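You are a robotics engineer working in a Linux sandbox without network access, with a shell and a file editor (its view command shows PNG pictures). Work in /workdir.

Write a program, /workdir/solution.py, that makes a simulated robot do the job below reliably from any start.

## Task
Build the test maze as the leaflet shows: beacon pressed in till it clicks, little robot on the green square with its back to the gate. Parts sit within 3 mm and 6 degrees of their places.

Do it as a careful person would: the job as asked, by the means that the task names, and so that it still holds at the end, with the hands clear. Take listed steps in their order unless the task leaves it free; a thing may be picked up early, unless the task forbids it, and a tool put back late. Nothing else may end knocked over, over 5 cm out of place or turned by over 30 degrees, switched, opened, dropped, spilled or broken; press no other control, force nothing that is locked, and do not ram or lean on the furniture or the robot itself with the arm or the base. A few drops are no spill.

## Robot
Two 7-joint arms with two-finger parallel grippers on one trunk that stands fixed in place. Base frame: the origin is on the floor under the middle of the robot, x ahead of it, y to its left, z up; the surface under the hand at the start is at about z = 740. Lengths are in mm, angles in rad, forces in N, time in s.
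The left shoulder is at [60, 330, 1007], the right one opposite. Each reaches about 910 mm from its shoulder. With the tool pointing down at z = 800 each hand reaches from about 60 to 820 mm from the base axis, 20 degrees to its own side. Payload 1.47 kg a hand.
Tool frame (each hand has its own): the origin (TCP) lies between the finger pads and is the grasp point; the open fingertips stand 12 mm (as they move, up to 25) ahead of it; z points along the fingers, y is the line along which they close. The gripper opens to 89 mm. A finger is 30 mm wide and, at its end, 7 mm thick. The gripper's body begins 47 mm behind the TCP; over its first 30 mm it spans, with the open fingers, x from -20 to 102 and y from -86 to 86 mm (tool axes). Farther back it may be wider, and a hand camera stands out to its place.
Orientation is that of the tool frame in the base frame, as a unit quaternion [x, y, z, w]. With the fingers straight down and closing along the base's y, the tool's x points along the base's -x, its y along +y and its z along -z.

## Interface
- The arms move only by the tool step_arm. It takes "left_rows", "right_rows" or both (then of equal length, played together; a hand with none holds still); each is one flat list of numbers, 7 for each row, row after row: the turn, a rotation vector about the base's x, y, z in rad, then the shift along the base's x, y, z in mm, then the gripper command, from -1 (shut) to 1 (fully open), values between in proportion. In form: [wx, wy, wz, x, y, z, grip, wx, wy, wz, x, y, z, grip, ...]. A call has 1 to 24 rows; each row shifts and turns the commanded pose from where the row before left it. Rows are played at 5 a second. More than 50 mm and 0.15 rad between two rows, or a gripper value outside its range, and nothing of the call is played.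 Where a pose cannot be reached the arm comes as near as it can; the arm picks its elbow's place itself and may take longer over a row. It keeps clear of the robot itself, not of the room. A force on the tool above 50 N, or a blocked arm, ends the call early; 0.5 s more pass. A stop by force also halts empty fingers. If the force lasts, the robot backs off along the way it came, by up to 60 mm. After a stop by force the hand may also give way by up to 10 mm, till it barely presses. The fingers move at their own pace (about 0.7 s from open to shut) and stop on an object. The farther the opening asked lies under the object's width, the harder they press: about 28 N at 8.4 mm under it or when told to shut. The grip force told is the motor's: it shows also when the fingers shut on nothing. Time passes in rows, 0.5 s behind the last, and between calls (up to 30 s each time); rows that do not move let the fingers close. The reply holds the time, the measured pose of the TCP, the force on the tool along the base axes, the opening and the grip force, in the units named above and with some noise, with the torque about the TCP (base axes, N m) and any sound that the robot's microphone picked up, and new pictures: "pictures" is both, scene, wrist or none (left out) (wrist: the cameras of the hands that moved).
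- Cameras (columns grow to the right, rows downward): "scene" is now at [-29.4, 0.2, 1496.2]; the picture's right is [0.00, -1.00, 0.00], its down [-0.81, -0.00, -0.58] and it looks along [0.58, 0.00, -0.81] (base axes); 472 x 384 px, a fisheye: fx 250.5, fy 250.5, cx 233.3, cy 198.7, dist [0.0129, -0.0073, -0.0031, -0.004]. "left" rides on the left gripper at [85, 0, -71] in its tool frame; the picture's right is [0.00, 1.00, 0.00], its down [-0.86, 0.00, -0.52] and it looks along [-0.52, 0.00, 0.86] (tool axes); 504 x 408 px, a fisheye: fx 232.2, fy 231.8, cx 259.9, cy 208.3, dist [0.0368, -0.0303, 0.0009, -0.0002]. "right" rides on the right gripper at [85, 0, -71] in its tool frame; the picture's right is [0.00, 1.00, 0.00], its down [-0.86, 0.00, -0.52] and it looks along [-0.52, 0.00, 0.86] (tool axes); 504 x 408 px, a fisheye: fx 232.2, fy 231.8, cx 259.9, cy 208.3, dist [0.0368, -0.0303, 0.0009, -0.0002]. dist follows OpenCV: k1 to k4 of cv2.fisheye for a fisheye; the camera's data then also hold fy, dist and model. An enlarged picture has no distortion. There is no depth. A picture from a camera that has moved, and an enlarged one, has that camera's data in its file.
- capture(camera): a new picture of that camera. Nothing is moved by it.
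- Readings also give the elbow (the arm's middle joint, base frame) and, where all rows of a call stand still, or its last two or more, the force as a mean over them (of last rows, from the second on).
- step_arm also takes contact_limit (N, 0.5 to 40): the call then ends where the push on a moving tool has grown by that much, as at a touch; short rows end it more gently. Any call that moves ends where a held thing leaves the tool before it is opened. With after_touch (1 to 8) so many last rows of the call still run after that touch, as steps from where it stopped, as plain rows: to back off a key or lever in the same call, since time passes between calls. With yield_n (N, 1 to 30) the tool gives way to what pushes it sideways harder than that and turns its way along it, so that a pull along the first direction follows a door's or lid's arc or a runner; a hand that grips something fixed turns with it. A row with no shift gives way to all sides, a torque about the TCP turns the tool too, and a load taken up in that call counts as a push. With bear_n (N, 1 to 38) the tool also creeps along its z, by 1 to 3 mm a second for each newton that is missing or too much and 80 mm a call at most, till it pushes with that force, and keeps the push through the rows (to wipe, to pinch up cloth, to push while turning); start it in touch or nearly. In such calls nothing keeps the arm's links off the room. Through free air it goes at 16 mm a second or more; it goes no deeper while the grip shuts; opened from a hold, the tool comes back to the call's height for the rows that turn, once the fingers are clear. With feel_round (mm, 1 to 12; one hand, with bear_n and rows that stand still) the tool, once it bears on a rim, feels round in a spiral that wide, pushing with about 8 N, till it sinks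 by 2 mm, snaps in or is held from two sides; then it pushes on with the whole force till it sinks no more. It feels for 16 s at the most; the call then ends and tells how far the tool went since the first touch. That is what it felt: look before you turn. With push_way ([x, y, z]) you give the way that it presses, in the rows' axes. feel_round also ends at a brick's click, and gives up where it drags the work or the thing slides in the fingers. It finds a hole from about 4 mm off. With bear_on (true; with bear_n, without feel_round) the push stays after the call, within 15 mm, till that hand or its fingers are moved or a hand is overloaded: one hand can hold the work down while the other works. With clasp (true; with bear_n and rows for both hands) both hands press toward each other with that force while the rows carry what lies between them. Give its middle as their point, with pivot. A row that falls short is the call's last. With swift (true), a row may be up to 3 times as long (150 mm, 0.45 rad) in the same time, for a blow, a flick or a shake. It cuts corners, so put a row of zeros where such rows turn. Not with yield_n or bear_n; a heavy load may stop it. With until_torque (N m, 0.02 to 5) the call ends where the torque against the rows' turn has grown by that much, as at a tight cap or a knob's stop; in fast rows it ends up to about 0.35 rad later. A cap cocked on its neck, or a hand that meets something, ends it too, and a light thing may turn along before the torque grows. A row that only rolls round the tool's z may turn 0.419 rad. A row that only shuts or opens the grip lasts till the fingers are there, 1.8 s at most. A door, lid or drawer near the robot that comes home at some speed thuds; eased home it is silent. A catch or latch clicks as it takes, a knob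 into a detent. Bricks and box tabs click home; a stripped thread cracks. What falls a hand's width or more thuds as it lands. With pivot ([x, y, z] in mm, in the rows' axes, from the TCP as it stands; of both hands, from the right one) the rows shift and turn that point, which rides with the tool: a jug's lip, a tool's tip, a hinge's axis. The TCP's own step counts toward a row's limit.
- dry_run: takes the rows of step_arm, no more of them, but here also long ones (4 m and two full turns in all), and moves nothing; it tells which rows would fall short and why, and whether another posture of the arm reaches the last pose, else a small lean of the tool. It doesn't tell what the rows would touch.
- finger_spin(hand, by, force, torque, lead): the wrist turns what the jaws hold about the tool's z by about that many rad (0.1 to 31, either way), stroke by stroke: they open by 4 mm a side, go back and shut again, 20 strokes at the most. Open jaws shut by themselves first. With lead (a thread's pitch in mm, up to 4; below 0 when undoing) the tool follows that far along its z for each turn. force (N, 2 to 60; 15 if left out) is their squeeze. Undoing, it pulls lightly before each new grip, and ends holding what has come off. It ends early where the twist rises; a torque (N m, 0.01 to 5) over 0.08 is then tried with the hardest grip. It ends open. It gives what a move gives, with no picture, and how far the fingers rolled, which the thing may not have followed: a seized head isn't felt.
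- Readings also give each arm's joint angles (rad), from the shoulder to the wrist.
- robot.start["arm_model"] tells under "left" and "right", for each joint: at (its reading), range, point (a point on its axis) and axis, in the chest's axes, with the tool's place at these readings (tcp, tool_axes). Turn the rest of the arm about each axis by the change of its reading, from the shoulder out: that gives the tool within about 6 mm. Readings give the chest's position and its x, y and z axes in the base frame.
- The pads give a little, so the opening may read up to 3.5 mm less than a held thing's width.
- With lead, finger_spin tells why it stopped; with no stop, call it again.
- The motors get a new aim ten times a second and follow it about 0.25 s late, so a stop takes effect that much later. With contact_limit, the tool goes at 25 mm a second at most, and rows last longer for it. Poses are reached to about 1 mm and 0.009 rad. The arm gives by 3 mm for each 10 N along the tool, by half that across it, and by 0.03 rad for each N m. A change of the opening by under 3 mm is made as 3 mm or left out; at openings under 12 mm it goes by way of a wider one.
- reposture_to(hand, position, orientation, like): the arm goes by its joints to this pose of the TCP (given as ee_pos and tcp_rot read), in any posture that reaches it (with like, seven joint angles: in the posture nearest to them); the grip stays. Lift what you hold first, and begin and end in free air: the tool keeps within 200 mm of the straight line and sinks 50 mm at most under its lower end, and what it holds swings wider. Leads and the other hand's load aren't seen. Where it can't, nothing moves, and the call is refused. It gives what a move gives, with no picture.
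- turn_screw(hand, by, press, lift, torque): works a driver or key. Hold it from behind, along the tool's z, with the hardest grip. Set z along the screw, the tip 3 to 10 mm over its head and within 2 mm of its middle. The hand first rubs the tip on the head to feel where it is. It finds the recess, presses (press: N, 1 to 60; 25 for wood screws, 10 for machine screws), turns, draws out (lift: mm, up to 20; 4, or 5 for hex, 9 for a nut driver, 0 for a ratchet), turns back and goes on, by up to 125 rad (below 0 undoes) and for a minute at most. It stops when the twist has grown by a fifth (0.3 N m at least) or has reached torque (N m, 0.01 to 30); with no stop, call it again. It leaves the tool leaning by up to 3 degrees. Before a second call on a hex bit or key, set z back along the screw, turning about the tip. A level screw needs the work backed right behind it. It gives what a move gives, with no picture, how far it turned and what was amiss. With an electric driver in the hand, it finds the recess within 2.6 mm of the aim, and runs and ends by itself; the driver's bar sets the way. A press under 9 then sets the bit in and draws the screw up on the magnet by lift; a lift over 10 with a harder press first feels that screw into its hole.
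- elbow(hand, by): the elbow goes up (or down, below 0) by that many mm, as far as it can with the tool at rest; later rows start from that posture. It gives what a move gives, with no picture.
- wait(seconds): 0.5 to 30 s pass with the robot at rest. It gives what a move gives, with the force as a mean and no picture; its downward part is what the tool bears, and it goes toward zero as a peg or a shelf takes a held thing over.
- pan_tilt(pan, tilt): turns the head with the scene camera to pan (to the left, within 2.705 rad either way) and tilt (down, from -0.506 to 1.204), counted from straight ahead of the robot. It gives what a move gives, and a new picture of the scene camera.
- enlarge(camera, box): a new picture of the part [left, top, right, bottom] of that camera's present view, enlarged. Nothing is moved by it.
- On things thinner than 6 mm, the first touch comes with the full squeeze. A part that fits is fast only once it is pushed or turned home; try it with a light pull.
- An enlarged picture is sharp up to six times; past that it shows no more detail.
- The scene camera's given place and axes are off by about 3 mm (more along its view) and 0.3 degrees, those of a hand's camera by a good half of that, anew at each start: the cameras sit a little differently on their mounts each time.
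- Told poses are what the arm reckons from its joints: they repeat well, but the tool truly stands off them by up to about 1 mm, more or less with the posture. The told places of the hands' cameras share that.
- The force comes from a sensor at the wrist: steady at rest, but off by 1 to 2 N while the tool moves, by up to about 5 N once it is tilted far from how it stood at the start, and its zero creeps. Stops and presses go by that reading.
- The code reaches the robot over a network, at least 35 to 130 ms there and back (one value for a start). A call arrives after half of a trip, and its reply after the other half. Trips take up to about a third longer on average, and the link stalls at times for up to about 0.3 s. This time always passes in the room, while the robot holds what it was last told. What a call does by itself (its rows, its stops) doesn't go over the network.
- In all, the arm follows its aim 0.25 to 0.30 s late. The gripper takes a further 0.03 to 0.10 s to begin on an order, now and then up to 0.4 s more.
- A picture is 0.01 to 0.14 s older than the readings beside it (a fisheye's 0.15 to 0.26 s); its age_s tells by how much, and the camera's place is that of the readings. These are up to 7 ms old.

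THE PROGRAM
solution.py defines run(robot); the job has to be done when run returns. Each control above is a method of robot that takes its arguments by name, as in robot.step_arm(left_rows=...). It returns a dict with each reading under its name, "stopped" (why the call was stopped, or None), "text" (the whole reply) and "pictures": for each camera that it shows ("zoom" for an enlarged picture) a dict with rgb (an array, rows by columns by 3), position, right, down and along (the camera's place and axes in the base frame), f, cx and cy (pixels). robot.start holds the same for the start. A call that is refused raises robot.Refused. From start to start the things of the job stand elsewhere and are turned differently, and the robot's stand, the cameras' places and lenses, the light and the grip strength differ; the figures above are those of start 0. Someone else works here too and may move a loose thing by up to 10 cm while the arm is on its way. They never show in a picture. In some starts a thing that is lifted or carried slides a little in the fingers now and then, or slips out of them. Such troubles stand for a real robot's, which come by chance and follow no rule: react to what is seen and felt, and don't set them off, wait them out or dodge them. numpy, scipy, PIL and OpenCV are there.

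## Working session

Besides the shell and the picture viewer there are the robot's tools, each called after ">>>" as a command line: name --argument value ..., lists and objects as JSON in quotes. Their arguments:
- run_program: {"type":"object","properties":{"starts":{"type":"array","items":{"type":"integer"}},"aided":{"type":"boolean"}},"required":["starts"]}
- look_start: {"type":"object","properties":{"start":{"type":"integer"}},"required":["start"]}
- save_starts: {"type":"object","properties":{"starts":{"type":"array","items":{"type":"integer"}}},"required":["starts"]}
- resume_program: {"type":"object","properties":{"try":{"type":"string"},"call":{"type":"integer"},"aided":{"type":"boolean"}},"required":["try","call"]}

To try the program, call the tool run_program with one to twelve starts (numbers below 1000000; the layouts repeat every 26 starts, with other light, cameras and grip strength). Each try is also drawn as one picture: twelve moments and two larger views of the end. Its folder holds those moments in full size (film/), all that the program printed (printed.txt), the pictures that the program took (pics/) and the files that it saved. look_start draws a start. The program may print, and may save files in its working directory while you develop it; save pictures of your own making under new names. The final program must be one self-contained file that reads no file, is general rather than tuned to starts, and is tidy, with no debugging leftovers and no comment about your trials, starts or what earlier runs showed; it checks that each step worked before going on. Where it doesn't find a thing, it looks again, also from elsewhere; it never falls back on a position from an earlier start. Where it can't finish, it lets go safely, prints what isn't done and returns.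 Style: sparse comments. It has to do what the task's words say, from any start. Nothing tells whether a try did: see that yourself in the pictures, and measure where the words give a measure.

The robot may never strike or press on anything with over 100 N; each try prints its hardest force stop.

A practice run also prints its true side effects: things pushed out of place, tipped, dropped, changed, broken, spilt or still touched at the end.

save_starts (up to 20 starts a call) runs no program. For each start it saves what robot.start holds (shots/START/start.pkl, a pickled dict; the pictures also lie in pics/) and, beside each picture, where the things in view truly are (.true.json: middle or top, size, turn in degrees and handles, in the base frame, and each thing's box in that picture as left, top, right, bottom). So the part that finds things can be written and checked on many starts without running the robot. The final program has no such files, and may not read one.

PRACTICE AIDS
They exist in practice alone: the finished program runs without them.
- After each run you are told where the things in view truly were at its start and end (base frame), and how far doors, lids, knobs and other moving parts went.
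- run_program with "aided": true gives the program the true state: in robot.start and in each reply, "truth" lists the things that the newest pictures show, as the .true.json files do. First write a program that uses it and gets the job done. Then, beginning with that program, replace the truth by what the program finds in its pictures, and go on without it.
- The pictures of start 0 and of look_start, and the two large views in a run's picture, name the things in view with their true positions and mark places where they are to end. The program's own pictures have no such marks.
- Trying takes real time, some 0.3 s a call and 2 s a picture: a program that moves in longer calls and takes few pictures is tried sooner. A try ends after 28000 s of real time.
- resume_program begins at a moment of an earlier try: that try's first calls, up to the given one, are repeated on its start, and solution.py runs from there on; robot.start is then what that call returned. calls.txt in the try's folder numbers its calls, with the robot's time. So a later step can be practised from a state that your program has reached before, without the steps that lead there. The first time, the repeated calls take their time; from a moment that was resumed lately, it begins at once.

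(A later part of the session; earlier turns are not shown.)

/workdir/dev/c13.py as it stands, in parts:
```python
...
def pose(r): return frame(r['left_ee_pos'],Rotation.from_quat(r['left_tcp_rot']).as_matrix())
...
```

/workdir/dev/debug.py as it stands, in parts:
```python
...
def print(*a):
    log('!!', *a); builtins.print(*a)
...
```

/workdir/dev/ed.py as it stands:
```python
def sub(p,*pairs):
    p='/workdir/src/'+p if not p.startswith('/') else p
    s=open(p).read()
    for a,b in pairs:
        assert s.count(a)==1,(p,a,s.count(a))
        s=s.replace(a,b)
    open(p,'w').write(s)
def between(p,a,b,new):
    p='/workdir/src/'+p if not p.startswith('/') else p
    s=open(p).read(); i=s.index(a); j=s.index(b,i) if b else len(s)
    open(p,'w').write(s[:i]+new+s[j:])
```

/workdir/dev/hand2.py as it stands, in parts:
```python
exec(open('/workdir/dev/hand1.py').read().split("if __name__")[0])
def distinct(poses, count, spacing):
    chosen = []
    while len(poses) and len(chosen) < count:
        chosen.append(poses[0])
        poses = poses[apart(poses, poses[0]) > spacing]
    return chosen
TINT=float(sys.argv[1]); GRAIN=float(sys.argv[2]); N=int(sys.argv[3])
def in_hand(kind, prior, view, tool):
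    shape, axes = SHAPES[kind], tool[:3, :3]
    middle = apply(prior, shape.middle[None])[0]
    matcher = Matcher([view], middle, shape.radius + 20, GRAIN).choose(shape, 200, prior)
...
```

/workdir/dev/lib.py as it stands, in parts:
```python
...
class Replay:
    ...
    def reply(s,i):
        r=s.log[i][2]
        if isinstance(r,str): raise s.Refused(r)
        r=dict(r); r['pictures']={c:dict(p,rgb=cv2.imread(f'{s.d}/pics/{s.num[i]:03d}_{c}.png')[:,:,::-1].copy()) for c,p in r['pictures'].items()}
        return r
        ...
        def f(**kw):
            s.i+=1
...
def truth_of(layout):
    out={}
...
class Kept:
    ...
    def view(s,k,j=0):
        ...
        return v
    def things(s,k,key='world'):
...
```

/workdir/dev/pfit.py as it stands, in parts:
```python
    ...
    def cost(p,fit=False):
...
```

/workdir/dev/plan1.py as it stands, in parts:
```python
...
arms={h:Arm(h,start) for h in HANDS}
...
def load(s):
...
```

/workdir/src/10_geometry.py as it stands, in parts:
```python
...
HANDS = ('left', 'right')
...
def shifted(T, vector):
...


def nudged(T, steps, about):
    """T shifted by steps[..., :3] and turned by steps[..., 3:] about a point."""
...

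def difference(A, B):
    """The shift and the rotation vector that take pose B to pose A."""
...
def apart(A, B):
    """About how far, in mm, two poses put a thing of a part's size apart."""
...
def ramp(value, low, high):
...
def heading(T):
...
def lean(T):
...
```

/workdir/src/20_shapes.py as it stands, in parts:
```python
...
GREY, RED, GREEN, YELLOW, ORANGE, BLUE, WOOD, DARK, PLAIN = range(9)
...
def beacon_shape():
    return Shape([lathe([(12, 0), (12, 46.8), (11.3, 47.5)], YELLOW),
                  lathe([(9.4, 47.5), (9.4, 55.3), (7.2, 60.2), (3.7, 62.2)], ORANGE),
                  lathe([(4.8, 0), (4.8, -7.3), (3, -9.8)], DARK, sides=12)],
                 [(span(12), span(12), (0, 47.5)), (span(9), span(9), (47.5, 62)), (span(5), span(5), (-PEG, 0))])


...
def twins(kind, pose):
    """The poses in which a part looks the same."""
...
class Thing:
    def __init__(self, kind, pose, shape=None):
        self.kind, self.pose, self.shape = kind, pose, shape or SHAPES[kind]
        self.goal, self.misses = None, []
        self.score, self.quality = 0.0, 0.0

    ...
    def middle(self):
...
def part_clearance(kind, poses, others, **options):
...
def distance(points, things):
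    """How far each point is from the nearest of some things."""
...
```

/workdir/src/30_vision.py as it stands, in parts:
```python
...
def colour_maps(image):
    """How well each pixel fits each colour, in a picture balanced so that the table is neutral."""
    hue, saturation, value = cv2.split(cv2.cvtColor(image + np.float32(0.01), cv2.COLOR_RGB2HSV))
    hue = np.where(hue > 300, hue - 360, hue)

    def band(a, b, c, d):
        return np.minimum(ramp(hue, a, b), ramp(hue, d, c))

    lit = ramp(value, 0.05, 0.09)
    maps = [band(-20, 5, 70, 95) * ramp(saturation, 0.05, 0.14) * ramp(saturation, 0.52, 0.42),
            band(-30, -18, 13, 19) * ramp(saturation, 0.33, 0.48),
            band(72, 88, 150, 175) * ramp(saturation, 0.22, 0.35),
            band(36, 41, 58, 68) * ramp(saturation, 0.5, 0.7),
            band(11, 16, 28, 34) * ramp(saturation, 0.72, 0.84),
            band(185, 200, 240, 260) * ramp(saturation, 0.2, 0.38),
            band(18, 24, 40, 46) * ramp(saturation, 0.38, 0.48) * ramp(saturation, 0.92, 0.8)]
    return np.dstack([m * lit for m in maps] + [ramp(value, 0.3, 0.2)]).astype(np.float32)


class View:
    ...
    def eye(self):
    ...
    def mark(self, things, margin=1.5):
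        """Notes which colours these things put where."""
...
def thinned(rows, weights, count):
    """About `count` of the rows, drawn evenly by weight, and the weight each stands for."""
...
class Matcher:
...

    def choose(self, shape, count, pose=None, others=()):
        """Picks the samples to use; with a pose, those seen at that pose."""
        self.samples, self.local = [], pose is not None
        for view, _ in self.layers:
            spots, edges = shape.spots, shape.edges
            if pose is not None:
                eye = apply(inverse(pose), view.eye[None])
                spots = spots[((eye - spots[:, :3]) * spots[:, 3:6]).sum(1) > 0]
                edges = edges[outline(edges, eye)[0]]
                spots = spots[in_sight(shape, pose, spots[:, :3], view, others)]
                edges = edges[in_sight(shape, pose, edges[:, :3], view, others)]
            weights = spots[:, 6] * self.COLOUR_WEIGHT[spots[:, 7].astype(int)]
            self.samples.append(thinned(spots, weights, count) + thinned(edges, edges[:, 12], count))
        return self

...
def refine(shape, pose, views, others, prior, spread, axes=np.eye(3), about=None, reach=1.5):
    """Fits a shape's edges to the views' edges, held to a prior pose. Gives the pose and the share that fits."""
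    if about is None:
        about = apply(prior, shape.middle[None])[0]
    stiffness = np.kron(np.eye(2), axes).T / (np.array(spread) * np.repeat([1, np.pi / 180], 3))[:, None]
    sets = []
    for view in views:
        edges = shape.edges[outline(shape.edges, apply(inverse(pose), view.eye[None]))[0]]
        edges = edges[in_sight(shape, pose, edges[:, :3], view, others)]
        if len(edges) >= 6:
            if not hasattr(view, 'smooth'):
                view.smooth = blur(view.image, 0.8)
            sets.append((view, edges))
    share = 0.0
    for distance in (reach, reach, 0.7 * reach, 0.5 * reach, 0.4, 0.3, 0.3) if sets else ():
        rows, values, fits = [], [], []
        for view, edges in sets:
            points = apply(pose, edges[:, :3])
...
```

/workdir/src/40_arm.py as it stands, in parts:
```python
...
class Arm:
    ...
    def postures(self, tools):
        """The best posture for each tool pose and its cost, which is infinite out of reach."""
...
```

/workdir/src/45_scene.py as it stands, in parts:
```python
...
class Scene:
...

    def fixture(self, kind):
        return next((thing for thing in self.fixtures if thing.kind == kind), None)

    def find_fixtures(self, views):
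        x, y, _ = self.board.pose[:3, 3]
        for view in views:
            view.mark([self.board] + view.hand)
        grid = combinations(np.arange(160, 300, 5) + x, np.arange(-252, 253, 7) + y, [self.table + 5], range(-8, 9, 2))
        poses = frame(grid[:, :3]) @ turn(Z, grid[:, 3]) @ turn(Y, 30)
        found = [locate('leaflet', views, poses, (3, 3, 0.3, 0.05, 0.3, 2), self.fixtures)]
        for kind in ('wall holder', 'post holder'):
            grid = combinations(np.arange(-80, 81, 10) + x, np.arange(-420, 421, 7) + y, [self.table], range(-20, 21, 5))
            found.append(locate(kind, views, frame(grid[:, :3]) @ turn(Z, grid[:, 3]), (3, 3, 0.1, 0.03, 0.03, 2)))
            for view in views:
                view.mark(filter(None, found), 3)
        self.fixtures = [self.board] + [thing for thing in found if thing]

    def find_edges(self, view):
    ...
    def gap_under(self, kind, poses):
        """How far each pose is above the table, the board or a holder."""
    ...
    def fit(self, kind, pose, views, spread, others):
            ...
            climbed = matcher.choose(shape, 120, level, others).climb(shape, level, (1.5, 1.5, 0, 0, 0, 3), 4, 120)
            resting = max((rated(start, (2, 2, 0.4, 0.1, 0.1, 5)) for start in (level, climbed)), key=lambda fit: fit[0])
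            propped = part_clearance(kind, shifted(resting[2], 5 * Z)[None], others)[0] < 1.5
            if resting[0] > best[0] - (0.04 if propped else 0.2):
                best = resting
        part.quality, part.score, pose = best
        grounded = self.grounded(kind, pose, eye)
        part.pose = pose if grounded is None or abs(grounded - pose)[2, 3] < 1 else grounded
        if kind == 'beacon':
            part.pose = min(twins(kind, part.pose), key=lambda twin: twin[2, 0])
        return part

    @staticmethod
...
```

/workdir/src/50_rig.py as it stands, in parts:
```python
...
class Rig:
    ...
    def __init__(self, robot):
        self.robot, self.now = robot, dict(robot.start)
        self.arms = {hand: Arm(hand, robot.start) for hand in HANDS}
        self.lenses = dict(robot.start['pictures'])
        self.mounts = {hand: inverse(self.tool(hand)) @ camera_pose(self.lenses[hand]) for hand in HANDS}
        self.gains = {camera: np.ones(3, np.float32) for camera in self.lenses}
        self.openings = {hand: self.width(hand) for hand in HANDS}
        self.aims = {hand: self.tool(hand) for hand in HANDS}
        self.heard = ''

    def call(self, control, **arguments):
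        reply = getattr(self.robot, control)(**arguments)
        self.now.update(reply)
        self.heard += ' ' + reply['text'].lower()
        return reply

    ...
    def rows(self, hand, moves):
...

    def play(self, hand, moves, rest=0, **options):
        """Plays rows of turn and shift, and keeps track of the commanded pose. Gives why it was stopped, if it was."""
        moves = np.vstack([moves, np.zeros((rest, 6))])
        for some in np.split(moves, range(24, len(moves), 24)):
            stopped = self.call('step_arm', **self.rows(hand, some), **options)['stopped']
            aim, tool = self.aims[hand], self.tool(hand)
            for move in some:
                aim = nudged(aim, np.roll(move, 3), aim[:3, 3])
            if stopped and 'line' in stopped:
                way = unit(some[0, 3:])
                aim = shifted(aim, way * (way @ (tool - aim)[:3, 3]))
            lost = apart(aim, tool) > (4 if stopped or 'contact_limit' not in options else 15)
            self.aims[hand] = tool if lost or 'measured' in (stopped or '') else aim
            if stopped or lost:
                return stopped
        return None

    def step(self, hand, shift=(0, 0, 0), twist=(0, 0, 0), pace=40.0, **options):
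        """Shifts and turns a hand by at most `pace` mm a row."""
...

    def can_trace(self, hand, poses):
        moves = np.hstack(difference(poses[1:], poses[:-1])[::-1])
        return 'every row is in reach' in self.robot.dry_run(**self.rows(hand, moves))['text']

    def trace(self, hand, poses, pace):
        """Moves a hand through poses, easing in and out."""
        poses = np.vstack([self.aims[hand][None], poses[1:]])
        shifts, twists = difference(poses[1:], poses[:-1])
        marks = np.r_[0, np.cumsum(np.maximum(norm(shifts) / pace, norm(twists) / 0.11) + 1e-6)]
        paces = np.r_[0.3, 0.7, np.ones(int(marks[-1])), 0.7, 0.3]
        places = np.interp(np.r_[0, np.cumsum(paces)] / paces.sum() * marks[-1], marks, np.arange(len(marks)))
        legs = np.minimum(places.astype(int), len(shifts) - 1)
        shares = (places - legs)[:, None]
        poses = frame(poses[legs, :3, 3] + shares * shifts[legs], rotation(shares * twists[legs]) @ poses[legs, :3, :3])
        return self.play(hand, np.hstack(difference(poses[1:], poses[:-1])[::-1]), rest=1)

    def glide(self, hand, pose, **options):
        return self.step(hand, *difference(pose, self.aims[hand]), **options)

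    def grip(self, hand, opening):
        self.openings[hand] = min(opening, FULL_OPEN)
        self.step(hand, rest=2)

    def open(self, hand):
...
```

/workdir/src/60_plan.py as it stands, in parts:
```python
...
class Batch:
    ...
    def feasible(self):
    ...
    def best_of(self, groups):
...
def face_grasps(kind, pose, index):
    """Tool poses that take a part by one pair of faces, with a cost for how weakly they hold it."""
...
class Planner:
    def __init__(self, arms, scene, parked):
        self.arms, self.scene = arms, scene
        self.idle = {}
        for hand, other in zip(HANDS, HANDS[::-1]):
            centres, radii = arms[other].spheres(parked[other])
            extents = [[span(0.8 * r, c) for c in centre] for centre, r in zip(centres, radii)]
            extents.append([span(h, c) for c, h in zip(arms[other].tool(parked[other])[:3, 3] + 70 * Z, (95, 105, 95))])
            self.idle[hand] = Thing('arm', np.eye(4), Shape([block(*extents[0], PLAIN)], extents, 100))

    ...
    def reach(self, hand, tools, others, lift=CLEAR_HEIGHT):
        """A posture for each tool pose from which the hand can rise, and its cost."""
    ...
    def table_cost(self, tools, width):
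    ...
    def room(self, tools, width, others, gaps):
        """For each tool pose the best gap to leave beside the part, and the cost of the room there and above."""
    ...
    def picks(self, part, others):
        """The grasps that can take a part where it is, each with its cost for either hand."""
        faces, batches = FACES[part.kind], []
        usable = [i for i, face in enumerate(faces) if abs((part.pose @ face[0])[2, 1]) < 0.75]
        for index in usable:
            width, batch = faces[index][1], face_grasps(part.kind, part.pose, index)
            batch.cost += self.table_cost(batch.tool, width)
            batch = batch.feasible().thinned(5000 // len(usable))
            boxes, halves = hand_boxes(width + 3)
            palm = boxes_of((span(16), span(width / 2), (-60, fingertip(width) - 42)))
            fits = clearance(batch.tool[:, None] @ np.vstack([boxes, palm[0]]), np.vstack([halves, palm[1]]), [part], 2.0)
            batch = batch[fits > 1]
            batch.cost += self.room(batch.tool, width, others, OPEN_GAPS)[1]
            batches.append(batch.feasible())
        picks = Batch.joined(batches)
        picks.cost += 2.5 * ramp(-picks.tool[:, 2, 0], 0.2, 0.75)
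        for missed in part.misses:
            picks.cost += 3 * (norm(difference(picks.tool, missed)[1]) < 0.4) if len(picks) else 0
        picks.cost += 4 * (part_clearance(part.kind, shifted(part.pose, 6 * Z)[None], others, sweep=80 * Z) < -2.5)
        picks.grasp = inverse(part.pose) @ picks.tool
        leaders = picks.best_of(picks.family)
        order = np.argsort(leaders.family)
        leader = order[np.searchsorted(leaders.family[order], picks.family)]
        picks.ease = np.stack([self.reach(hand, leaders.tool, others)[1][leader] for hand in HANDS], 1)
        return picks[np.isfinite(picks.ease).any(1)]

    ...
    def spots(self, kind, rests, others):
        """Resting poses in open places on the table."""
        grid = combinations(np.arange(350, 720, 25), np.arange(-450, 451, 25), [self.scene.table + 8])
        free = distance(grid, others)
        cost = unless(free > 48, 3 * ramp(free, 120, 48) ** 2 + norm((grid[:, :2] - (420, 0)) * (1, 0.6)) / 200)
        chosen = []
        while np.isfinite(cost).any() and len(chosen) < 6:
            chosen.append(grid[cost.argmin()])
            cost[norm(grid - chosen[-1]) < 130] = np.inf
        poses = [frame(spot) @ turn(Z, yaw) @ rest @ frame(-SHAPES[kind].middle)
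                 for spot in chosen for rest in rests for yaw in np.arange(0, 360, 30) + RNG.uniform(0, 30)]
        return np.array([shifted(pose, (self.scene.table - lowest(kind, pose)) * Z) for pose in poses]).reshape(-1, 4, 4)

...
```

```bash
cd /workdir && cat > /tmp/a.py <<'E'
import pickle,re,collections,glob,numpy as np
np.set_printoptions(precision=2,suppress=True,linewidth=200)
c=collections.Counter()
for d in sorted(glob.glob('runs/01[2-9]*')+glob.glob('runs/02*')):
    try: L=pickle.load(open(d+'/log.pkl','rb'))
    except Exception as e: continue
    for i,(n,kw,r) in enumerate(L):
        if isinstance(r,dict):
            if r.get('stopped'): c[re.sub(r'[-\d.]+','#',r['stopped'])[:330]]+=1
            if 'snap' in r.get('text',''):
                h='left' if 'left_rows' in kw else 'right'
                print(d,i,{k:v for k,v in kw.items() if 'rows' not in k},np.array(kw[h+'_rows']).reshape(-1,7)[:,3:6].sum(0),r[h+'_wrist_force'],r['stopped'],[k for k in r if k not in('pictures','text')][-4:], r.get('heard'))
        else: c['REFUSED '+re.sub(r'[-\d.]+','#',r)[:250]]+=1
for k,v in c.most_common(): print(v,k)
E
python3 /tmp/a.py; ls dev; cat runs/021_start0/solution.py | tail -90 | head -60
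```

```text
runs/019_start0 545 {'contact_limit': 38} [  0.   0. -24.] [-5.5, 2.0, 18.4] None ['chest position', 'chest axes', 'head pan, tilt', 'heard'] snap
runs/019_start1 244 {'contact_limit': 32.0} [  0.     0.   -26.67] [-3.3, 3.2, 14.3] None ['chest position', 'chest axes', 'head pan, tilt', 'heard'] snap
38 stopped in row # (right hand): the force on the tool changed by as much as was asked; the commanded pose now lies on the row's line, as far along as the tool got
27 REFUSED it found no way there; nothing moved
25 stopped in row # (left hand): the force on the tool changed by as much as was asked; the commanded pose now lies on the row's line, as far along as the tool got
1 stopped in row # (left hand): the arm was blocked (arm near the robot's body); the commanded pose is now the measured one
1 stopped (left hand): the held thing left the tool; the commanded pose is now the measured one
1 stopped (right hand): the held thing left the tool; the commanded pose is now the measured one
1 stopped in row # (left hand): the held thing left the tool; the commanded pose is now the measured one
1 stopped in row # (right hand): the held thing left the tool; the commanded pose is now the measured one
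ba.py
ba2.pkl
ba2.py
ba3.py
base.py
c12.py
c13.py
c14.py
close.py
d1.py
d2.py
debug.py
detect.py
ed.py
fingers.pkl
hand1.py
hand2.py
lib.py
mk.sh
model.py
mont.py
pfit.py
pfit2.py
plan1.py
scene0.pkl
scene1.pkl
scene10.pkl
scene11.pkl
scene12.pkl
scene2.pkl
scene3.pkl
scene4.pkl
scene5.pkl
scene6.pkl
scene7.pkl
scene8.pkl
scene9.pkl
sv0.pkl
sv1.pkl
sv10.pkl
sv11.pkl
sv12.pkl
sv2.pkl
sv3.pkl
sv4.pkl
sv5.pkl
sv6.pkl
sv7.pkl
sv8.pkl
sv9.pkl
t1.py
t2.py
t3.py
t4.py
t5.py
tri.py
util.py
wrap.py
x1.py


def apply(T, points):
    return points @ np.swapaxes(T[..., :3, :3], -1, -2) + T[..., None, :3, 3]


def shifted(T, vector):
    return frame(vector) @ T


def nudged(T, steps, about):
    """T shifted by steps[..., :3] and turned by steps[..., 3:] about a point."""
    R = rotation(steps[..., 3:])
    return frame(about + steps[..., :3] - R @ about, R) @ T


def difference(A, B):
    """The shift and the rotation vector that take pose B to pose A."""
    return A[..., :3, 3] - B[..., :3, 3], rotvec(A[..., :3, :3] @ np.swapaxes(B[..., :3, :3], -1, -2))


def apart(A, B):
    """About how far, in mm, two poses put a thing of a part's size apart."""
    shift, twist = difference(A, B)
    return norm(shift) + 40 * norm(twist)


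def norm(v):
    return np.linalg.norm(v, axis=-1)


def unit(v):
    return v / (norm(v)[..., None] + 1e-12)


def ramp(value, low, high):
    return np.clip((value - low) / (high - low), 0, 1)


def combinations(*values):
    return np.array(list(itertools.product(*values)), float)


def heading(T):
    return np.degrees(np.arctan2(T[1, 0], T[0, 0]))


def lean(T):
    return np.degrees(np.arccos(np.clip(T[..., 2, 2], -1, 1)))


def levelled(T):
    return frame(T[:3, 3]) @ turn(Z, heading(T))


def pointing_down(position, yaw):
    return frame(position) @ turn(Z, yaw) @ turn(Y, 180)


def around(point, radius, height):
```

```bash
cd /workdir && ls /tmp/*.py old; for r in 021 022; do echo == $r; awk '/^def run\(robot\)/{c++} c>=2' runs/${r}_start0/solution.py | head -75; done
```

```text
/tmp/a.py
/tmp/b.py

old:
solution_019.py
src_0359
== 021
== 022
```

```bash
cd /workdir && cat dev/x1.py; for r in 021 022; do echo == $r; grep -n "^def \|^class " runs/${r}_start0/solution.py | tail -8; done; diff old/solution_019.py runs/021_start0/solution.py | head -90
```

```text
exec(open('/workdir/dev/lib.py').read())
ims=[]
for d,k,p in (('019_start0',208,(464,-304,758)),('019_start0',211,(464,-304,758)),('019_start0',199,(530,497,766)),('019_start0',202,(530,497,766)),('019_start0',47,(435,416,752)),('019_start0',78,(450,-450,774))):
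    K=Kept(d); v=K.view(k).patch(np.array(p,float),55,0.3)
    im=bgr(v,.7); ims+=[im,classes(v)]
    hsv=cv2.cvtColor(blur(v.image,1.5)+np.float32(.01),cv2.COLOR_RGB2HSV)
    m=(hsv[...,1]>.15)&(hsv[...,0]>70)&(hsv[...,0]<260)
    if m.sum()>50:
        for lo,hi in ((0,.1),(.1,.2),(.2,.35),(.35,1)):
            mm=m&(hsv[...,2]>lo)&(hsv[...,2]<=hi)
            if mm.sum()>50: print(k,lo,mm.sum(),np.percentile(hsv[mm],[10,50,90],axis=0).T.round(2).tolist())
mont(ims,6,'/workdir/pics/m.png',300)
== 021
76:def ramp(value, low, high):
80:def combinations(*values):
84:def heading(T):
88:def lean(T):
92:def levelled(T):
96:def pointing_down(position, yaw):
100:def around(point, radius, height):
107:def run(robot):
== 022
76:def ramp(value, low, high):
80:def combinations(*values):
84:def heading(T):
88:def lean(T):
92:def levelled(T):
96:def pointing_down(position, yaw):
100:def around(point, radius, height):
107:def run(robot):
106,2198c106
< # ---------------------------------------------------------------- shapes
< 
< GREY, RED, GREEN, YELLOW, ORANGE, BLUE, WOOD, DARK, PLAIN = range(9)
< PITCH, SLAB, HEIGHT, PEG = 84.0, 15.0, 36.0, 10.0
< 
< 
< class Solid:
<     """A convex piece with one colour, and perhaps another on top."""
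< 
<     def __init__(self, points, colour, top=None):
<         self.points = np.array(points, float)
<         planes = ConvexHull(self.points).equations
<         self.planes = planes[np.unique(planes.round(4) + 0.0, axis=0, return_index=True)[1]]
<         on = abs(self.planes[:, :3] @ self.points.T + self.planes[:, 3:]) < 1e-4
<         self.faces, self.edges = [], []
<         for plane, mask in zip(self.planes, on):
<             normal, corners = plane[:3], self.points[mask]
<             spokes = corners - corners.mean(0)
<             order = np.argsort(np.arctan2(np.cross(spokes[0], spokes) @ normal, spokes @ spokes[0]))
<             self.faces.append((corners[order], normal, top if top is not None and normal[2] > 0.99 else colour))
<         for i, j in itertools.combinations(range(len(on)), 2):
<             ends = self.points[on[i] & on[j]]
<             if len(ends) >= 2:
<                 along = ends @ np.cross(self.planes[i, :3], self.planes[j, :3])
<                 self.edges.append((ends[[along.argmin(), along.argmax()]], self.planes[i, :3], self.planes[j, :3]))
< 
< 
< def ring(x, y, z):
<     return [(a, b, z) for a in x for b in y]
< 
< 
< def block(x, y, z, colour, top=None):
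<     return Solid(ring(x, y, z[0]) + ring(x, y, z[1]), colour, top)
< 
< 
< def prism(outline, z, colour):
<     return Solid([(x, y, h) for x, y in outline for h in z], colour)
< 
< 
< def lathe(profile, colour, T=np.eye(4), sides=20):
<     angles = np.arange(sides) * 2 * np.pi / sides
<     points = [(r * np.cos(a), r * np.sin(a), z) for r, z in profile for a in angles]
<     return Solid(apply(T, np.array(points)), colour)
< 
< 
< def span(half, middle=0.0):
<     return middle - half, middle + half
< 
< 
< def boxes_of(*extents):
<     """Boxes, given by their x, y and z ranges, as poses and half sizes."""
<     extents = np.sort(np.array(extents, float), -1)
<     return frame(extents.mean(-1)), (extents[..., 1] - extents[..., 0]) / 2
< 
< 
< class Shape:
<     """Convex solids, sampled along their edges and over their faces, and boxes that bound them."""
< 
<     def __init__(self, solids, extents, spacing=2.0):
<         self.solids = solids
<         self.boxes, self.halves = boxes_of(*extents)
<         self.corners = np.vstack([s.points for s in solids])
<         self.middle = (self.corners.min(0) + self.corners.max(0)) / 2
<         self.radius = norm(self.corners - self.middle).max()
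<         count = max(len(s.planes) for s in solids)
<         self.planes = np.array([s.planes[np.arange(count) % len(s.planes)] for s in solids])
<         edges, spots = [], []
<         for solid in solids:
<             for (a, b), left, right in solid.edges:
<                 n = max(1, round(norm(b - a) / spacing))
<                 for t in (np.arange(n) + 0.5) / n:
<                     edges.append([*(a + t * (b - a)), *unit(b - a), *left, *right, norm(b - a) / n])
<             for corners, normal, colour in solid.faces:
<                 if colour < DARK:
<                     spots += [[*p, *normal, area, colour] for p, area in face_spots(corners, normal, 2 * spacing)]
<         edges, spots = np.array(edges), np.array(spots).reshape(-1, 8)
<         self.edges = edges[~self.inside(edges[:, :3] + 0.03 * unit(edges[:, 6:9] + edges[:, 9:12]))]
<         self.spots = spots[~self.inside(spots[:, :3] + 0.03 * spots[:, 3:6])]
< 
<     def inside(self, points):
<         inside = np.zeros(len(points), bool)
<         for solid in self.solids:
<             inside |= (points @ solid.planes[:, :3].T + solid.planes[:, 3]).max(1) < -0.005
<         return inside
< 
< 
< def face_spots(corners, normal, spacing):
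<     sides = np.roll(corners, -1, 0) - corners
<     u = unit(sides[norm(sides).argmax()])
```

```bash
cd /workdir && for r in 021 022; do echo == $r; sed -n '107,200p' runs/${r}_start0/solution.py; cat runs/${r}_start0/printed.txt | head -30; done
```

```text
== 021
def run(robot):
    h='right'; g=-1.0
    def tool(r): return frame(r[h+'_ee_pos'], Rotation.from_quat(r[h+'_tcp_rot']).as_matrix())
    now=robot.start; T0=tool(now); P=frame((T0[0,3],T0[1,3],T0[2,3]-31.5-4))
    bottom=frame((615.5,0,T0[2,3]-31.5)); grasp=inverse(bottom)@T0; top=shifted(bottom,-3.8*Z)
    def play(poses,pace=1.5,**k):
        nonlocal now
        at=tool(now); rows=[]
        for p in poses:
            s,w=difference(p,at); n=int(max(1,np.ceil(norm(s)/pace),np.ceil(norm(w)/.04))); at=p
            rows+=[[*(w/n),*(s/n),g]]*n+[[0]*6+[g]]
        now=robot.step_arm(right_rows=[float(x) for r in rows for x in r],**k)
        return now['stopped']
    for mode in ('plain','tilt+','tilt-'):
      for off in ((0,0),(-.7,0),(.7,0),(1.4,0),(-1.4,0),(2.1,0),(-2.1,0),(-.7,1.5),(0,-1.5)):
        def W(s,z,th): return shifted(top,(s+off[0],off[1],z))@turn(Y,th)@grasp
        e=-1 if mode=='tilt-' else 1
        if mode=='plain': a=W(0,4,0); way=[W(0,-5,0)]
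        else: a=W(-1.2*e,5.5,4.5*e); way=[W(-1.2*e,.3,4.5*e),W(1.2*e,.3,4.5*e),W(1.2*e,-2.3,0),W(0,-5,0)]
        play([a],4); play([a]); e0=(tool(now)-a)[:3,3]; t=now['clock']
        st=play(way,contact_limit=8)
        print(mode,off,e0,'end',(tool(now)-way[-1])[:3,3],now[h+'_wrist_force'],'%.1f s'%(now['clock']-t),(st or '')[:17])
        play([shifted(tool(now),(T0-tool(now))[2,3]*Z)],3)
    robot.enlarge(camera='right',box=[180,120,340,280])
plain (0, 0) [0.2 0.2 0.9] end [2.3 0.4 5.4] [-0.3, -1.2, 8.0] 2.3 s 
plain (-0.7, 0) [ 0.1 -0.7  0.2] end [1.7 0.5 5.9] [-0.5, -0.1, 1.5] 2.4 s stopped in row 8 
plain (0.7, 0) [-0.8  0.5 -0.2] end [ 2.1 -0.4  5.5] [-0.4, -0.9, 8.2] 2.0 s 
plain (1.4, 0) [0.1 0.5 0.6] end [0.8 0.5 4.6] [-2.1, -0.5, 7.2] 2.2 s 
plain (-1.4, 0) [-0.3 -0.4  1. ] end [1.4 0.6 5.7] [-0.9, -0.6, 1.5] 2.4 s stopped in row 8 
plain (2.1, 0) [-0.3  0.6  0.2] end [0.8 0.7 4.3] [-2.1, -0.5, 6.8] 2.2 s 
plain (-2.1, 0) [ 0.3  0.5 -0.5] end [0.9 0.5 5.5] [-0.6, -0.1, 7.1] 2.0 s 
plain (-0.7, 1.5) [ 0.1 -0.6  0.3] end [1.9 0.6 5.5] [-0.6, -1.0, 6.9] 2.2 s 
plain (0, -1.5) [ 0.5  1.2 -0.7] end [ 1.2 -0.1  5.5] [-0.6, -0.4, 7.2] 2.0 s 
tilt+ (0, 0) [ 0.3  0.4 -0.1] end [-0.7 -0.4 -0.1] [-0.7, 0.0, 0.3] 3.6 s 
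tilt+ (-0.7, 0) [-0.4  0.1 -0.3] end [0.4 0.2 0.9] [-0.6, 0.1, 0.5] 3.6 s 
tilt+ (0.7, 0) [-0.2 -0.  -0.2] end [1.  0.  0.1] [-0.8, 0.0, 0.6] 3.6 s 
tilt+ (1.4, 0) [-0.1 -0.2 -0.2] end [0.  0.2 0.6] [-0.5, -0.3, 0.5] 3.6 s 
tilt+ (-1.4, 0) [ 0.2 -0.9  0. ] end [1.3 0.6 5.7] [0.0, -0.2, 8.0] 3.6 s 
tilt+ (2.1, 0) [-0.3 -0.3 -0.3] end [-0.   0.4 -0.3] [-0.4, 0.0, 0.6] 3.6 s 
tilt+ (-2.1, 0) [ 0.1 -0.3  0.1] end [1.9 0.5 5.5] [-0.3, -0.6, 7.9] 3.6 s 
tilt+ (-0.7, 1.5) [-0.5  0.4  0.6] end [ 0.1 -0.1 -0.3] [-0.5, 0.0, 0.7] 3.6 s 
tilt+ (0, -1.5) [ 0.4 -0.2  0.1] end [-0.2  0.4 -0.4] [-0.7, 0.4, 0.4] 3.6 s 
tilt- (0, 0) [-0.  -0.1 -0.5] end [-0.5  0.1 -0.1] [-0.7, 0.0, 0.7] 3.6 s 
tilt- (-0.7, 0) [ 0.1 -0.6 -0.1] end [ 0.4  0.  -0.4] [-0.7, -0.3, 0.7] 3.6 s 
tilt- (0.7, 0) [ 0.9  0.2 -0.3] end [-0.2 -0.1 -0.4] [-0.8, 0.0, 0.5] 3.6 s 
tilt- (1.4, 0) [ 0.9  0.8 -0.1] end [-0.2  0.1  0.2] [-0.9, 0.1, 0.7] 3.6 s 
tilt- (-1.4, 0) [ 0.2  0.7 -0.7] end [ 1.7 -0.2  5.2] [-0.9, -0.8, 7.7] 3.6 s 
tilt- (2.1, 0) [-0.5 -0.3 -0.2] end [0.1 0.5 0. ] [-0.6, 0.0, 0.4] 3.6 s 
tilt- (-2.1, 0) [-0.  -0.2 -0. ] end [1.5 0.8 5.9] [-0.7, -0.2, 1.1] 3.9 s stopped in row 15
tilt- (-0.7, 1.5) [ 0.2  0.1 -0.1] end [ 0.2  0.3 -0.3] [-0.7, 0.1, 0.7] 3.8 s 
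tilt- (0, -1.5) [ 0.5 -0.4  0.2] end [-0.3  0.6  0. ] [-0.6, 0.1, 0.6] 3.6 s 
== 022
def run(robot):
    h='left'; g=2*6/89-1
    def tool(r): return frame(r[h+'_ee_pos'], Rotation.from_quat(r[h+'_tcp_rot']).as_matrix())
    now=robot.start; T0=tool(now)
    def play(poses,pace=1.5,**k):
        nonlocal now
        at=tool(now); rows=[]
        for p in poses:
            s,w=difference(p,at); n=int(max(1,np.ceil(norm(s)/pace),np.ceil(norm(w)/.04))); at=p
            rows+=[[*(w/n),*(s/n),g]]*n+[[0]*6+[g]]
        now=robot.step_arm(left_rows=[float(x) for r in rows for x in r],**k)
        return now['stopped']
    for mode in ('plain','yield','feel'):
      for off in ((0,0),(-1,0),(1,0),(0,1),(1.7,0),(-1.7,0),(0,-1.7),(2.5,1),(-2,-2)):
        a=shifted(T0,(*off,0)); play([a],4); play([a]); e0=(tool(now)-T0)[:3,3]; t=now['clock']
        if mode=='plain': st=play([shifted(a,-20*Z)],2,contact_limit=14)
        if mode=='yield': st=play([shifted(a,-20*Z)],2,contact_limit=14,yield_n=2)
        if mode=='feel':
            now=robot.step_arm(left_rows=[0,0,0,0,0,0,g]*2,bear_n=12,feel_round=4,push_way=[0,0,-1]); st=now['stopped']
        print(mode,off,e0,'end',(tool(now)-T0)[:3,3],np.degrees(difference(tool(now),T0)[1]),now[h+'_wrist_force'],'%.1f s'%(now['clock']-t),(st or '')[:17])
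        play([shifted(tool(now),(T0-tool(now))[2,3]*Z)],3)
    robot.enlarge(camera='left',box=[180,120,340,280])
plain (0, 0) [0. 0. 0.] end [ -0.5   0.5 -12.3] [0. 0. 0.] [-1.0, 0.7, 0.3] 3.0 s stopped in row 11
plain (-1, 0) [-1.  -0.4 -0.4] end [ -0.9   0.1 -12.5] [ 0.2 -0.1  0. ] [-0.3, 1.8, 0.8] 2.9 s stopped in row 11
plain (1, 0) [0.7 0.2 0.1] end [ 1.6 -0.2 -2.4] [ 0.1 -0.1  0. ] [0.0, 0.3, 0.8] 2.2 s stopped in row 8 
plain (0, 1) [-0.3  1.3 -0.7] end [ -0.6   0.7 -12.3] [0.2 0.  0. ] [-1.5, 0.9, 0.8] 3.0 s stopped in row 11
plain (1.7, 0) [2.5 0.3 0.6] end [ 2.5 -0.2 -2.5] [-0.2 -0.  -0. ] [-0.5, 0.0, 1.1] 2.1 s stopped in row 8 
plain (-1.7, 0) [-1.6 -0.5 -0.5] end [ -0.6   0.4 -12.6] [-0.1 -0.  -0. ] [-4.4, 3.7, 12.2] 2.8 s 
plain (0, -1.7) [-0.2 -2.3 -0.2] end [ 0.9 -2.2 -2.4] [ 0.1 -0.3  0. ] [-0.2, 0.5, 1.1] 2.2 s stopped in row 8 
plain (2.5, 1) [ 2.4  1.1 -0.1] end [ 4.1  0.4 -2.3] [ 0.  -0.1 -0.1] [-0.3, 0.3, 0.7] 2.1 s stopped in row 8 
plain (-2, -2) [-2.2 -1.8 -0.3] end [-1.  -2.4 -2.4] [-0.1 -0.3 -0. ] [-0.4, 0.3, 0.6] 2.0 s stopped in row 7 
yield (0, 0) [ 0.  -0.1  0.2] end [ -1.4   0.7 -12.5] [ 0.2 -0.3  0. ] [1.4, -0.4, 5.3] 3.0 s 
yield (-1, 0) [-1.7 -0.5  0.2] end [ -0.7   0.5 -12.5] [-0.2 -0.  -0. ] [1.1, 0.3, 5.0] 3.1 s 
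yield (1, 0) [ 1.4 -0.5 -0.1] end [ 2.9 -0.3 -2.7] [-0.1 -0.2 -0. ] [-0.3, 0.3, 0.9] 2.1 s stopped in row 8 
yield (0, 1) [-0.3  0.6 -0.4] end [ -0.6   0.5 -12.3] [0.3 0.1 0. ] [-0.2, 0.0, 1.2] 2.8 s stopped in row 11
yield (1.7, 0) [ 1.6 -0.2  0.7] end [ 3.2 -0.6 -2.5] [-0.1 -0.1 -0. ] [-0.4, 0.4, 0.5] 2.1 s stopped in row 8 
yield (-1.7, 0) [-1.2  0.2  0.3] end [ -0.9   0.1 -12.3] [0.3 0.2 0. ] [0.4, 0.6, 0.8] 3.0 s stopped in row 12
yield (0, -1.7) [-0.4 -1.7 -0.6] end [ 1.3 -2.6 -2.4] [ 0.1 -0.2  0. ] [-0.3, 0.8, 0.2] 2.0 s stopped in row 8 
yield (2.5, 1) [2.5 1.6 0.3] end [ 5.3 -0.1 -2.7] [-0.  -0.2  0.1] [-0.3, 0.5, 0.7] 2.1 s stopped in row 8 
yield (-2, -2) [-2.1 -2.2  0. ] end [-0.4 -2.4 -2.6] [-0.1 -0.  -0. ] [-0.4, 0.7, 1.4] 2.1 s stopped in row 8 
feel (0, 0) [0.  0.3 0.1] end [ -0.7   0.7 -12.6] [-0.   0.1  0.1] [-0.6, 1.0, 0.0] 2.7 s stopped in row 2 
feel (-1, 0) [-0.6  0.7 -0.3] end [ -2.7   0.1 -12.2] [ 0.9 -3.   0.1] [-0.4, 0.9, 1.6] 10.2 s stopped in row 2 
feel (1, 0) [ 1.4  0.1 -0.3] end [ -1.1   0.5 -12.6] [ 0.1 -0.5  0.2] [-0.4, 1.2, 1.0] 3.0 s stopped in row 2 
feel (0, 1) [0.  1.1 0. ] end [ -2.3   0.4 -12.8] [ 0.7 -3.  -0. ] [-0.3, 0.9, 1.2] 10.2 s stopped in row 2 
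feel (1.7, 0) [ 1.2 -0.4  0.2] end [ -0.9   1.  -12.7] [-0.5 -1.  -0.2] [-0.5, 0.3, 1.0] 6.3 s stopped in row 2 
feel (-1.7, 0) [-1.7  0.   0.6] end [ -2.1   0.6 -13.1] [-0.2 -2.3  0.5] [0.8, 0.6, 0.4] 9.9 s stopped in row 2 
feel (0, -1.7) [-0.4 -1.4 -0.3] end [ -1.1   1.1 -12.9] [-0.3 -0.8 -0.1] [-0.6, 0.8, 0.7] 6.4 s stopped in row 2 
feel (2.5, 1) [ 2.7  0.4 -0.1] end [ -1.    1.1 -12.9] [-0.6 -0.7 -0.2] [-0.5, 0.3, 0.3] 6.2 s stopped in row 2 
feel (-2, -2) [-2.3 -2.1  0. ] end [ -0.8   1.1 -13. ] [-0.5 -0.8  0.1] [-0.5, 0.1, 0.8] 6.7 s stopped in row 2 
```

```bash
cd /workdir && cp -r src old/src_0500 && cat > /tmp/e1.py <<'E'
exec(open('/workdir/dev/ed.py').read())
sub('20_shapes.py',
("def lathe(profile, colour, T=np.eye(4), sides=20):", "def lathe(profile, colour, T=np.eye(4), sides=36):"),
("(3.7, 62.2)], ORANGE),", "(3.7, 62.2)], ORANGE, sides=20),"),
("        self.goal, self.misses = None, []\n", "        self.goal, self.misses, self.presses = None, [], 0\n"),
)
sub('30_vision.py',
("band(72, 88, 150, 175) * ramp(saturation, 0.22, 0.35),", "band(72, 88, 150, 175) * ramp(saturation, 0.12, 0.22) * ramp(saturation * value, 0.02, 0.04),"),
("band(36, 41, 58, 68) * ramp(saturation, 0.5, 0.7),", "band(36, 41, 58, 68) * ramp(saturation, 0.4, 0.58),"),
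("""    def choose(self, shape, count, pose=None, others=()):
        \"\"\"Picks the samples to use; with a pose, those seen at that pose.\"\"\"""",
"""    def choose(self, shape, count, pose=None, others=(), tint=1.0):
        \"\"\"Picks the samples to use; with a pose, those seen at that pose. Tint weighs colours against edges.\"\"\""""),
("weights = spots[:, 6] * self.COLOUR_WEIGHT[spots[:, 7].astype(int)]", "weights = tint * spots[:, 6] * self.COLOUR_WEIGHT[spots[:, 7].astype(int)]"),
)
sub('10_geometry.py',
('''def norm(v):''', '''def distinct(poses, count, spacing):
    """The first few poses that are not close to an earlier one."""
    chosen = []
    while len(poses) and len(chosen) < count:
        chosen.append(poses[0])
        poses = poses[apart(poses, poses[0]) > spacing]
    return chosen


def norm(v):'''))

sub('50_rig.py',
("        self.heard = ''\n", "        self.clicks = 0\n"),
("        self.heard += ' ' + reply['text'].lower()\n", "        self.clicks += any(sound in str(reply.get('heard')) for sound in ('snap', 'click'))\n"),
)
between('50_rig.py', "    def play(self", "    def can_trace", '''    def play(self, hand, moves, **options):
        """Plays rows of turn and shift, and keeps track of the commanded pose. Gives why it was stopped, if it was."""
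        for some in np.split(moves, range(24, len(moves), 24)):
            stopped = self.call('step_arm', **self.rows(hand, some), **options)['stopped']
            aim, tool = self.aims[hand], self.tool(hand)
            for move in some:
                aim = nudged(aim, np.roll(move, 3), aim[:3, 3])
            lost = stopped or 'bear_n' in options or apart(aim, tool) > (25 if 'contact_limit' in options else 4)
            self.aims[hand] = tool if lost else aim
            if lost:
                return stopped
        return None

    def rest(self, hand, rows=1, **options):
        return self.play(hand, np.zeros((rows, 6)), **options)

    def glide(self, hand, *poses, pace=40.0, **options):
        """Moves straight from pose to pose, by at most `pace` mm a row, with a short rest at each."""
        moves = []
        for start, end in zip((self.aims[hand], *poses), poses):
            move = np.hstack(difference(end, start)[::-1])
            count = int(max(1, np.ceil(norm(move[3:]) / pace), np.ceil(norm(move[:3]) / np.clip(pace / 150, 0.04, 0.12))))
            moves += [move / count] * count + [np.zeros(6)]
        return self.play(hand, np.array(moves), **options)

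    def shift(self, hand, vector, **options):
        return self.glide(hand, shifted(self.aims[hand], vector), **options)

    def ease(self, hand):
        """Takes off what push is left after a touch."""
        if apart(self.aims[hand], self.tool(hand)) > 1.5:
            self.glide(hand, self.tool(hand), pace=4)

''')
sub('50_rig.py',
("        return self.play(hand, np.hstack(difference(poses[1:], poses[:-1])[::-1]), rest=1)\n\n    def glide(self, hand, pose, **options):\n        return self.step(hand, *difference(pose, self.aims[hand]), **options)\n",
 "        poses = np.vstack([poses, poses[-1:]])\n        return self.play(hand, np.hstack(difference(poses[1:], poses[:-1])[::-1]))\n"),
("        self.step(hand, rest=2)\n", "        self.rest(hand, 3)\n"),
)

sub('45_scene.py',
("""        for view in views:
            view.mark([self.board] + view.hand)
        grid =""", """        for view in views:
            view.known[:] = 0
            view.mark([self.board] + view.hand)
        grid ="""),
("""        self.fixtures = [self.board] + [thing for thing in found if thing]
""", """        self.fixtures = list({thing.kind: thing for thing in self.fixtures + found if thing}.values())
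"""),
("""    def fixture(self, kind):
        return next((thing for thing in self.fixtures if thing.kind == kind), None)

""", ""),
("""        if kind == 'beacon':
            part.pose = min(twins(kind, part.pose), key=lambda twin: twin[2, 0])
        return part
""", """        if part_clearance(kind, part.pose[None], others)[0] > 3:
            afloat, tipping = self.gap_under(kind, part.pose) > 3, level is None and kind != 'robot'
            part.quality *= 0.5 if afloat else 0.7 if tipping else 1.0
        if kind == 'beacon':
            part.pose = min(twins(kind, part.pose), key=lambda twin: twin[2, 0])
        return part
"""),
)
sub('60_plan.py',
("""        leaders = picks.best_of(picks.family)
        order = np.argsort(leaders.family)
        leader = order[np.searchsorted(leaders.family[order], picks.family)]
        picks.ease = np.stack([self.reach(hand, leaders.tool, others)[1][leader] for hand in HANDS], 1)
""", """        cells = np.c_[picks.family, np.round(picks.tool[:, :3, 3] / 25)]
        _, leaders, cell = np.unique(cells, axis=0, return_index=True, return_inverse=True)
        picks.ease = np.stack([self.reach(hand, picks.tool[leaders], others)[1][cell.ravel()] for hand in HANDS], 1)
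"""),
("        self.arms, self.scene = arms, scene\n        self.idle = {}\n", "        self.arms, self.scene = arms, scene\n        self.idle, self.taken = {}, []\n"),
("""        chosen = []
        while np.isfinite(cost).any() and len(chosen) < 6:""", """        for spot in self.taken:
            cost[norm(grid - spot) < 90] = np.inf
        chosen = []
        while np.isfinite(cost).any() and len(chosen) < 6:"""),
)
E
python3 /tmp/e1.py && (time python3 dev/plan1.py 0 1 2 3 4 5 6 > /tmp/p1.txt) 2>&1 | grep real & cd /workdir; sleep 2; (time python3 dev/plan1.py 7 8 9 10 11 12 > /tmp/p2.txt) 2>&1 | grep real; wait; cat /tmp/p1.txt /tmp/p2.txt | awk '/layout/ || /NONE/ || /\|/ || /no /' | cut -c1-150
```

```text
real	1m17.530s
real	2m51.695s
layout 0
  wall at [872, -180, 758]   lean   0 t  1.1 r w74 40>40 c2.0 | r w10 -5>-5 c0.3
  wall at [785, -276, 758]   lean   0 t  1.1 r w74 20>20 c1.2 | r w10 -10>-10 c0.5
layout 1
  beacon at [557, 203, 751]  lean  90 t  1.3 l w72 0>-6 c7.0 | l w24 55>-35 c2.7
  wall at [892, -264, 759]   lean   0 t  0.3 NONE
  gate at [533, -372, 745]   lean  90 t  3.8 r w74 65>-25 c5.5 | r w10 15>15 c6.0
layout 2
  beacon at [760, 350, 753]  lean  90 t  1.2 l w24 6>5 c0.8 | l w24 45>-45 c3.9
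  wall at [867, -225, 758]   lean   0 t  1.9 r w74 40>40 c2.2 | l w10 -10>-10 c2.0
  wall at [438, -296, 745]   lean  90 t  3.4 r w74 -25>65 c7.2 | l w10 15>15 c0.4
layout 3
  beacon at [499, 109, 752]  lean  90 t  1.3 r w24 15>15 c6.5 | r w24 40>-50 c6.8
  wall at [892, -223, 758]   lean   0 t  1.8 r w74 45>45 c2.4 | l w10 35>35 c2.1
layout 4
  post at [580, 174, 748]    lean  89 t  2.1 l w16 5>5 c1.9 | l w16 55>-35 c3.4
  no post
  beacon at [777, 50, 752]   lean  90 t  0.8 l w72 20>17 c9.0 | l w24 45>-45 c4.7
layout 5
  beacon at [418, 148, 752]  lean  90 t  1.5 r w24 6>0 c0.9 | r w24 50>-40 c4.1
  wall at [792, -309, 745]   lean  90 t  4.3 r w36 15>15 c2.6 | l w74 65>-25 c5.8 | r w10 20>20 c0.7
layout 6
  wall at [851, -231, 759]   lean   0 t  1.7 r w74 30>30 c1.6 | l w10 -10>-10 c1.1
layout 7
  wall at [834, -159, 758]   lean   0 t  1.0 r w74 35>35 c2.2 | r w10 15>15 c0.8
  wall at [897, -238, 758]   lean   0 t  1.3 r w74 45>45 c2.7 | r w10 15>15 c0.5
  wall at [469, -317, 745]   lean  90 t  3.1 r w74 65>-25 c5.5 | r w10 -10>-10 c0.6
layout 8
  post at [621, 217, 763]    lean   0 t 103.1 NONE
  wall at [779, -168, 758]   lean   0 t  1.5 r w74 15>15 c4.3 | l w10 -5>-5 c1.7
  wall at [533, -370, 745]   lean  90 t  4.3 r w74 0>0 c5.4 | r w74 -20>70 c8.3 | l w10 10>10 c0.5
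layout 9
  beacon at [576, 151, 752]  lean  89 t  1.0 l w72 -5>-13 c7.8 | l w24 55>-35 c2.8
  wall at [884, -303, 758]   lean   0 t  0.3 NONE
layout 10
  beacon at [779, 161, 752]  lean  89 t  0.9 l w72 20>26 c6.3 | l w24 55>-35 c3.3
layout 11
  wall at [874, -439, 759]   lean   0 t  1.1 r w74 35>35 c1.9 | r w10 15>15 c0.5
  gate at [505, -319, 745]   lean  90 t  6.1 r w36 40>40 c5.8 | l w74 65>-25 c5.5 | l w10 -10>-10 c5.7
layout 12
  beacon at [642, 276, 752]  lean  89 t  1.2 l w24 50>50 c5.7 | r w24 45>-45 c4.9
  wall at [592, -183, 745]   lean  89 t  4.5 r w74 0>0 c2.6 | r w74 -25>65 c6.5 | r w10 -10>-10 c0.8
  robot at [323, 176, 755]   lean 117 t  0.2 NONE
```

```bash
cd /workdir && cat > /tmp/a.py <<'E'
exec(open('/workdir/dev/plan1.py').read().split("if __name__")[0])
print(arms['right'].low,arms['right'].high)
for s,kind,p in ((1,'wall',(892,-264)),(9,'wall',(884,-303)),(12,'robot',(323,176))):
    sc=load(s); pl=Planner(arms,sc,parked)
    part=min(sc.parts,key=lambda q:norm(q.middle[:2]-p))
    print(s,part,heading(part.pose),lean(part.pose),[ (t['centre'],t['yaw'],t['tilt']) for t in truth_of(s) if norm(np.array(t['centre'][:2])-p)<30])
    print(part.pose)
    others=sc.things(part)
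    print([(str(o),round(float(distance(part.middle[None],[o])[0]))) for o in others if distance(part.middle[None],[o])[0]<150])
    for index,face in enumerate(FACES[kind]):
        if abs((part.pose@face[0])[2,1])>.75: continue
        b=face_grasps(kind,part.pose,index); n0=len(b); b.cost+=pl.table_cost(b.tool,face[1]); b=b.feasible(); n1=len(b)
        b=b.thinned(3000)
        r=pl.room(b.tool,face[1],others,OPEN_GAPS)[1]
        for h in HANDS:
            q,c=arms[h].postures(b.tool); f=np.isfinite(c)
            c2=pl.reach(h,b.tool,others)[1]
            print('  ',index,face[1],n0,n1,'room',np.isfinite(r).sum(),h,'ik',f.sum(),'reach',np.isfinite(c2).sum(),'both',np.isfinite(c2+r).sum())
E
python3 /tmp/a.py
```

```text
[-3.05 -2.02 -3.05 -0.05 -3.05 -1.66 -3.05] [3.05 2.06 3.05 3.16 3.05 3.11 3.05]
1 wall at [892, -264, 759] -112.79122428023254 0.012944599669867057 [([895.0, -265.0, 758.0], -113.0, 0)]
[[  -0.39    0.92    0.    892.02]
 [  -0.92   -0.39   -0.   -263.8 ]
 [  -0.     -0.      1.    741.48]
 [   0.      0.      0.      1.  ]]
[('leaflet at [933, 33, 840]', 85), ('wall holder at [614, -300, 744]', 140), ('wall at [748, -223, 762]', 144)]
   0 10 9605 9287 room 1443 left ik 0 reach 0 both 0
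   0 10 9605 9287 room 1443 right ik 0 reach 0 both 0
   2 74 2314 2242 room 1369 left ik 0 reach 0 both 0
   2 74 2314 2242 room 1369 right ik 335 reach 313 both 0
9 wall at [884, -303, 758] -111.9125261020127 0.03077412497245962 [([885.0, -303.0, 758.0], -112.0, 0)]
[[  -0.37    0.93    0.    883.65]
 [  -0.93   -0.37   -0.   -303.31]
 [   0.     -0.      1.    739.57]
 [   0.      0.      0.      1.  ]]
[('board at [615, -50, 766]', 142), ('leaflet at [928, -6, 839]', 88), ('wall holder at [613, -350, 744]', 132), ('wall at [769, -254, 758]', 94)]
   0 10 9605 9247 room 1486 left ik 0 reach 0 both 0
   0 10 9605 9247 room 1486 right ik 0 reach 0 both 0
   2 74 2315 2229 room 1419 left ik 0 reach 0 both 0
   2 74 2315 2229 room 1419 right ik 426 reach 398 both 0
12 robot at [323, 176, 755] 38.334249846477924 117.70042484645074 [([326.0, 179.0, 766.0], -53.0, 0)]
[[  0.36   0.61  -0.7  340.74]
 [  0.29  -0.79  -0.54 190.27]
 [ -0.89  -0.01  -0.46 767.18]
 [  0.     0.     0.     1.  ]]
[('board at [615, 50, 766]', 148), ('post at [344, 85, 763]', 84)]
   0 24 5126 3740 room 3000 left ik 3000 reach 1523 both 1523
   0 24 5126 3740 room 3000 right ik 2629 reach 1157 both 1157
```

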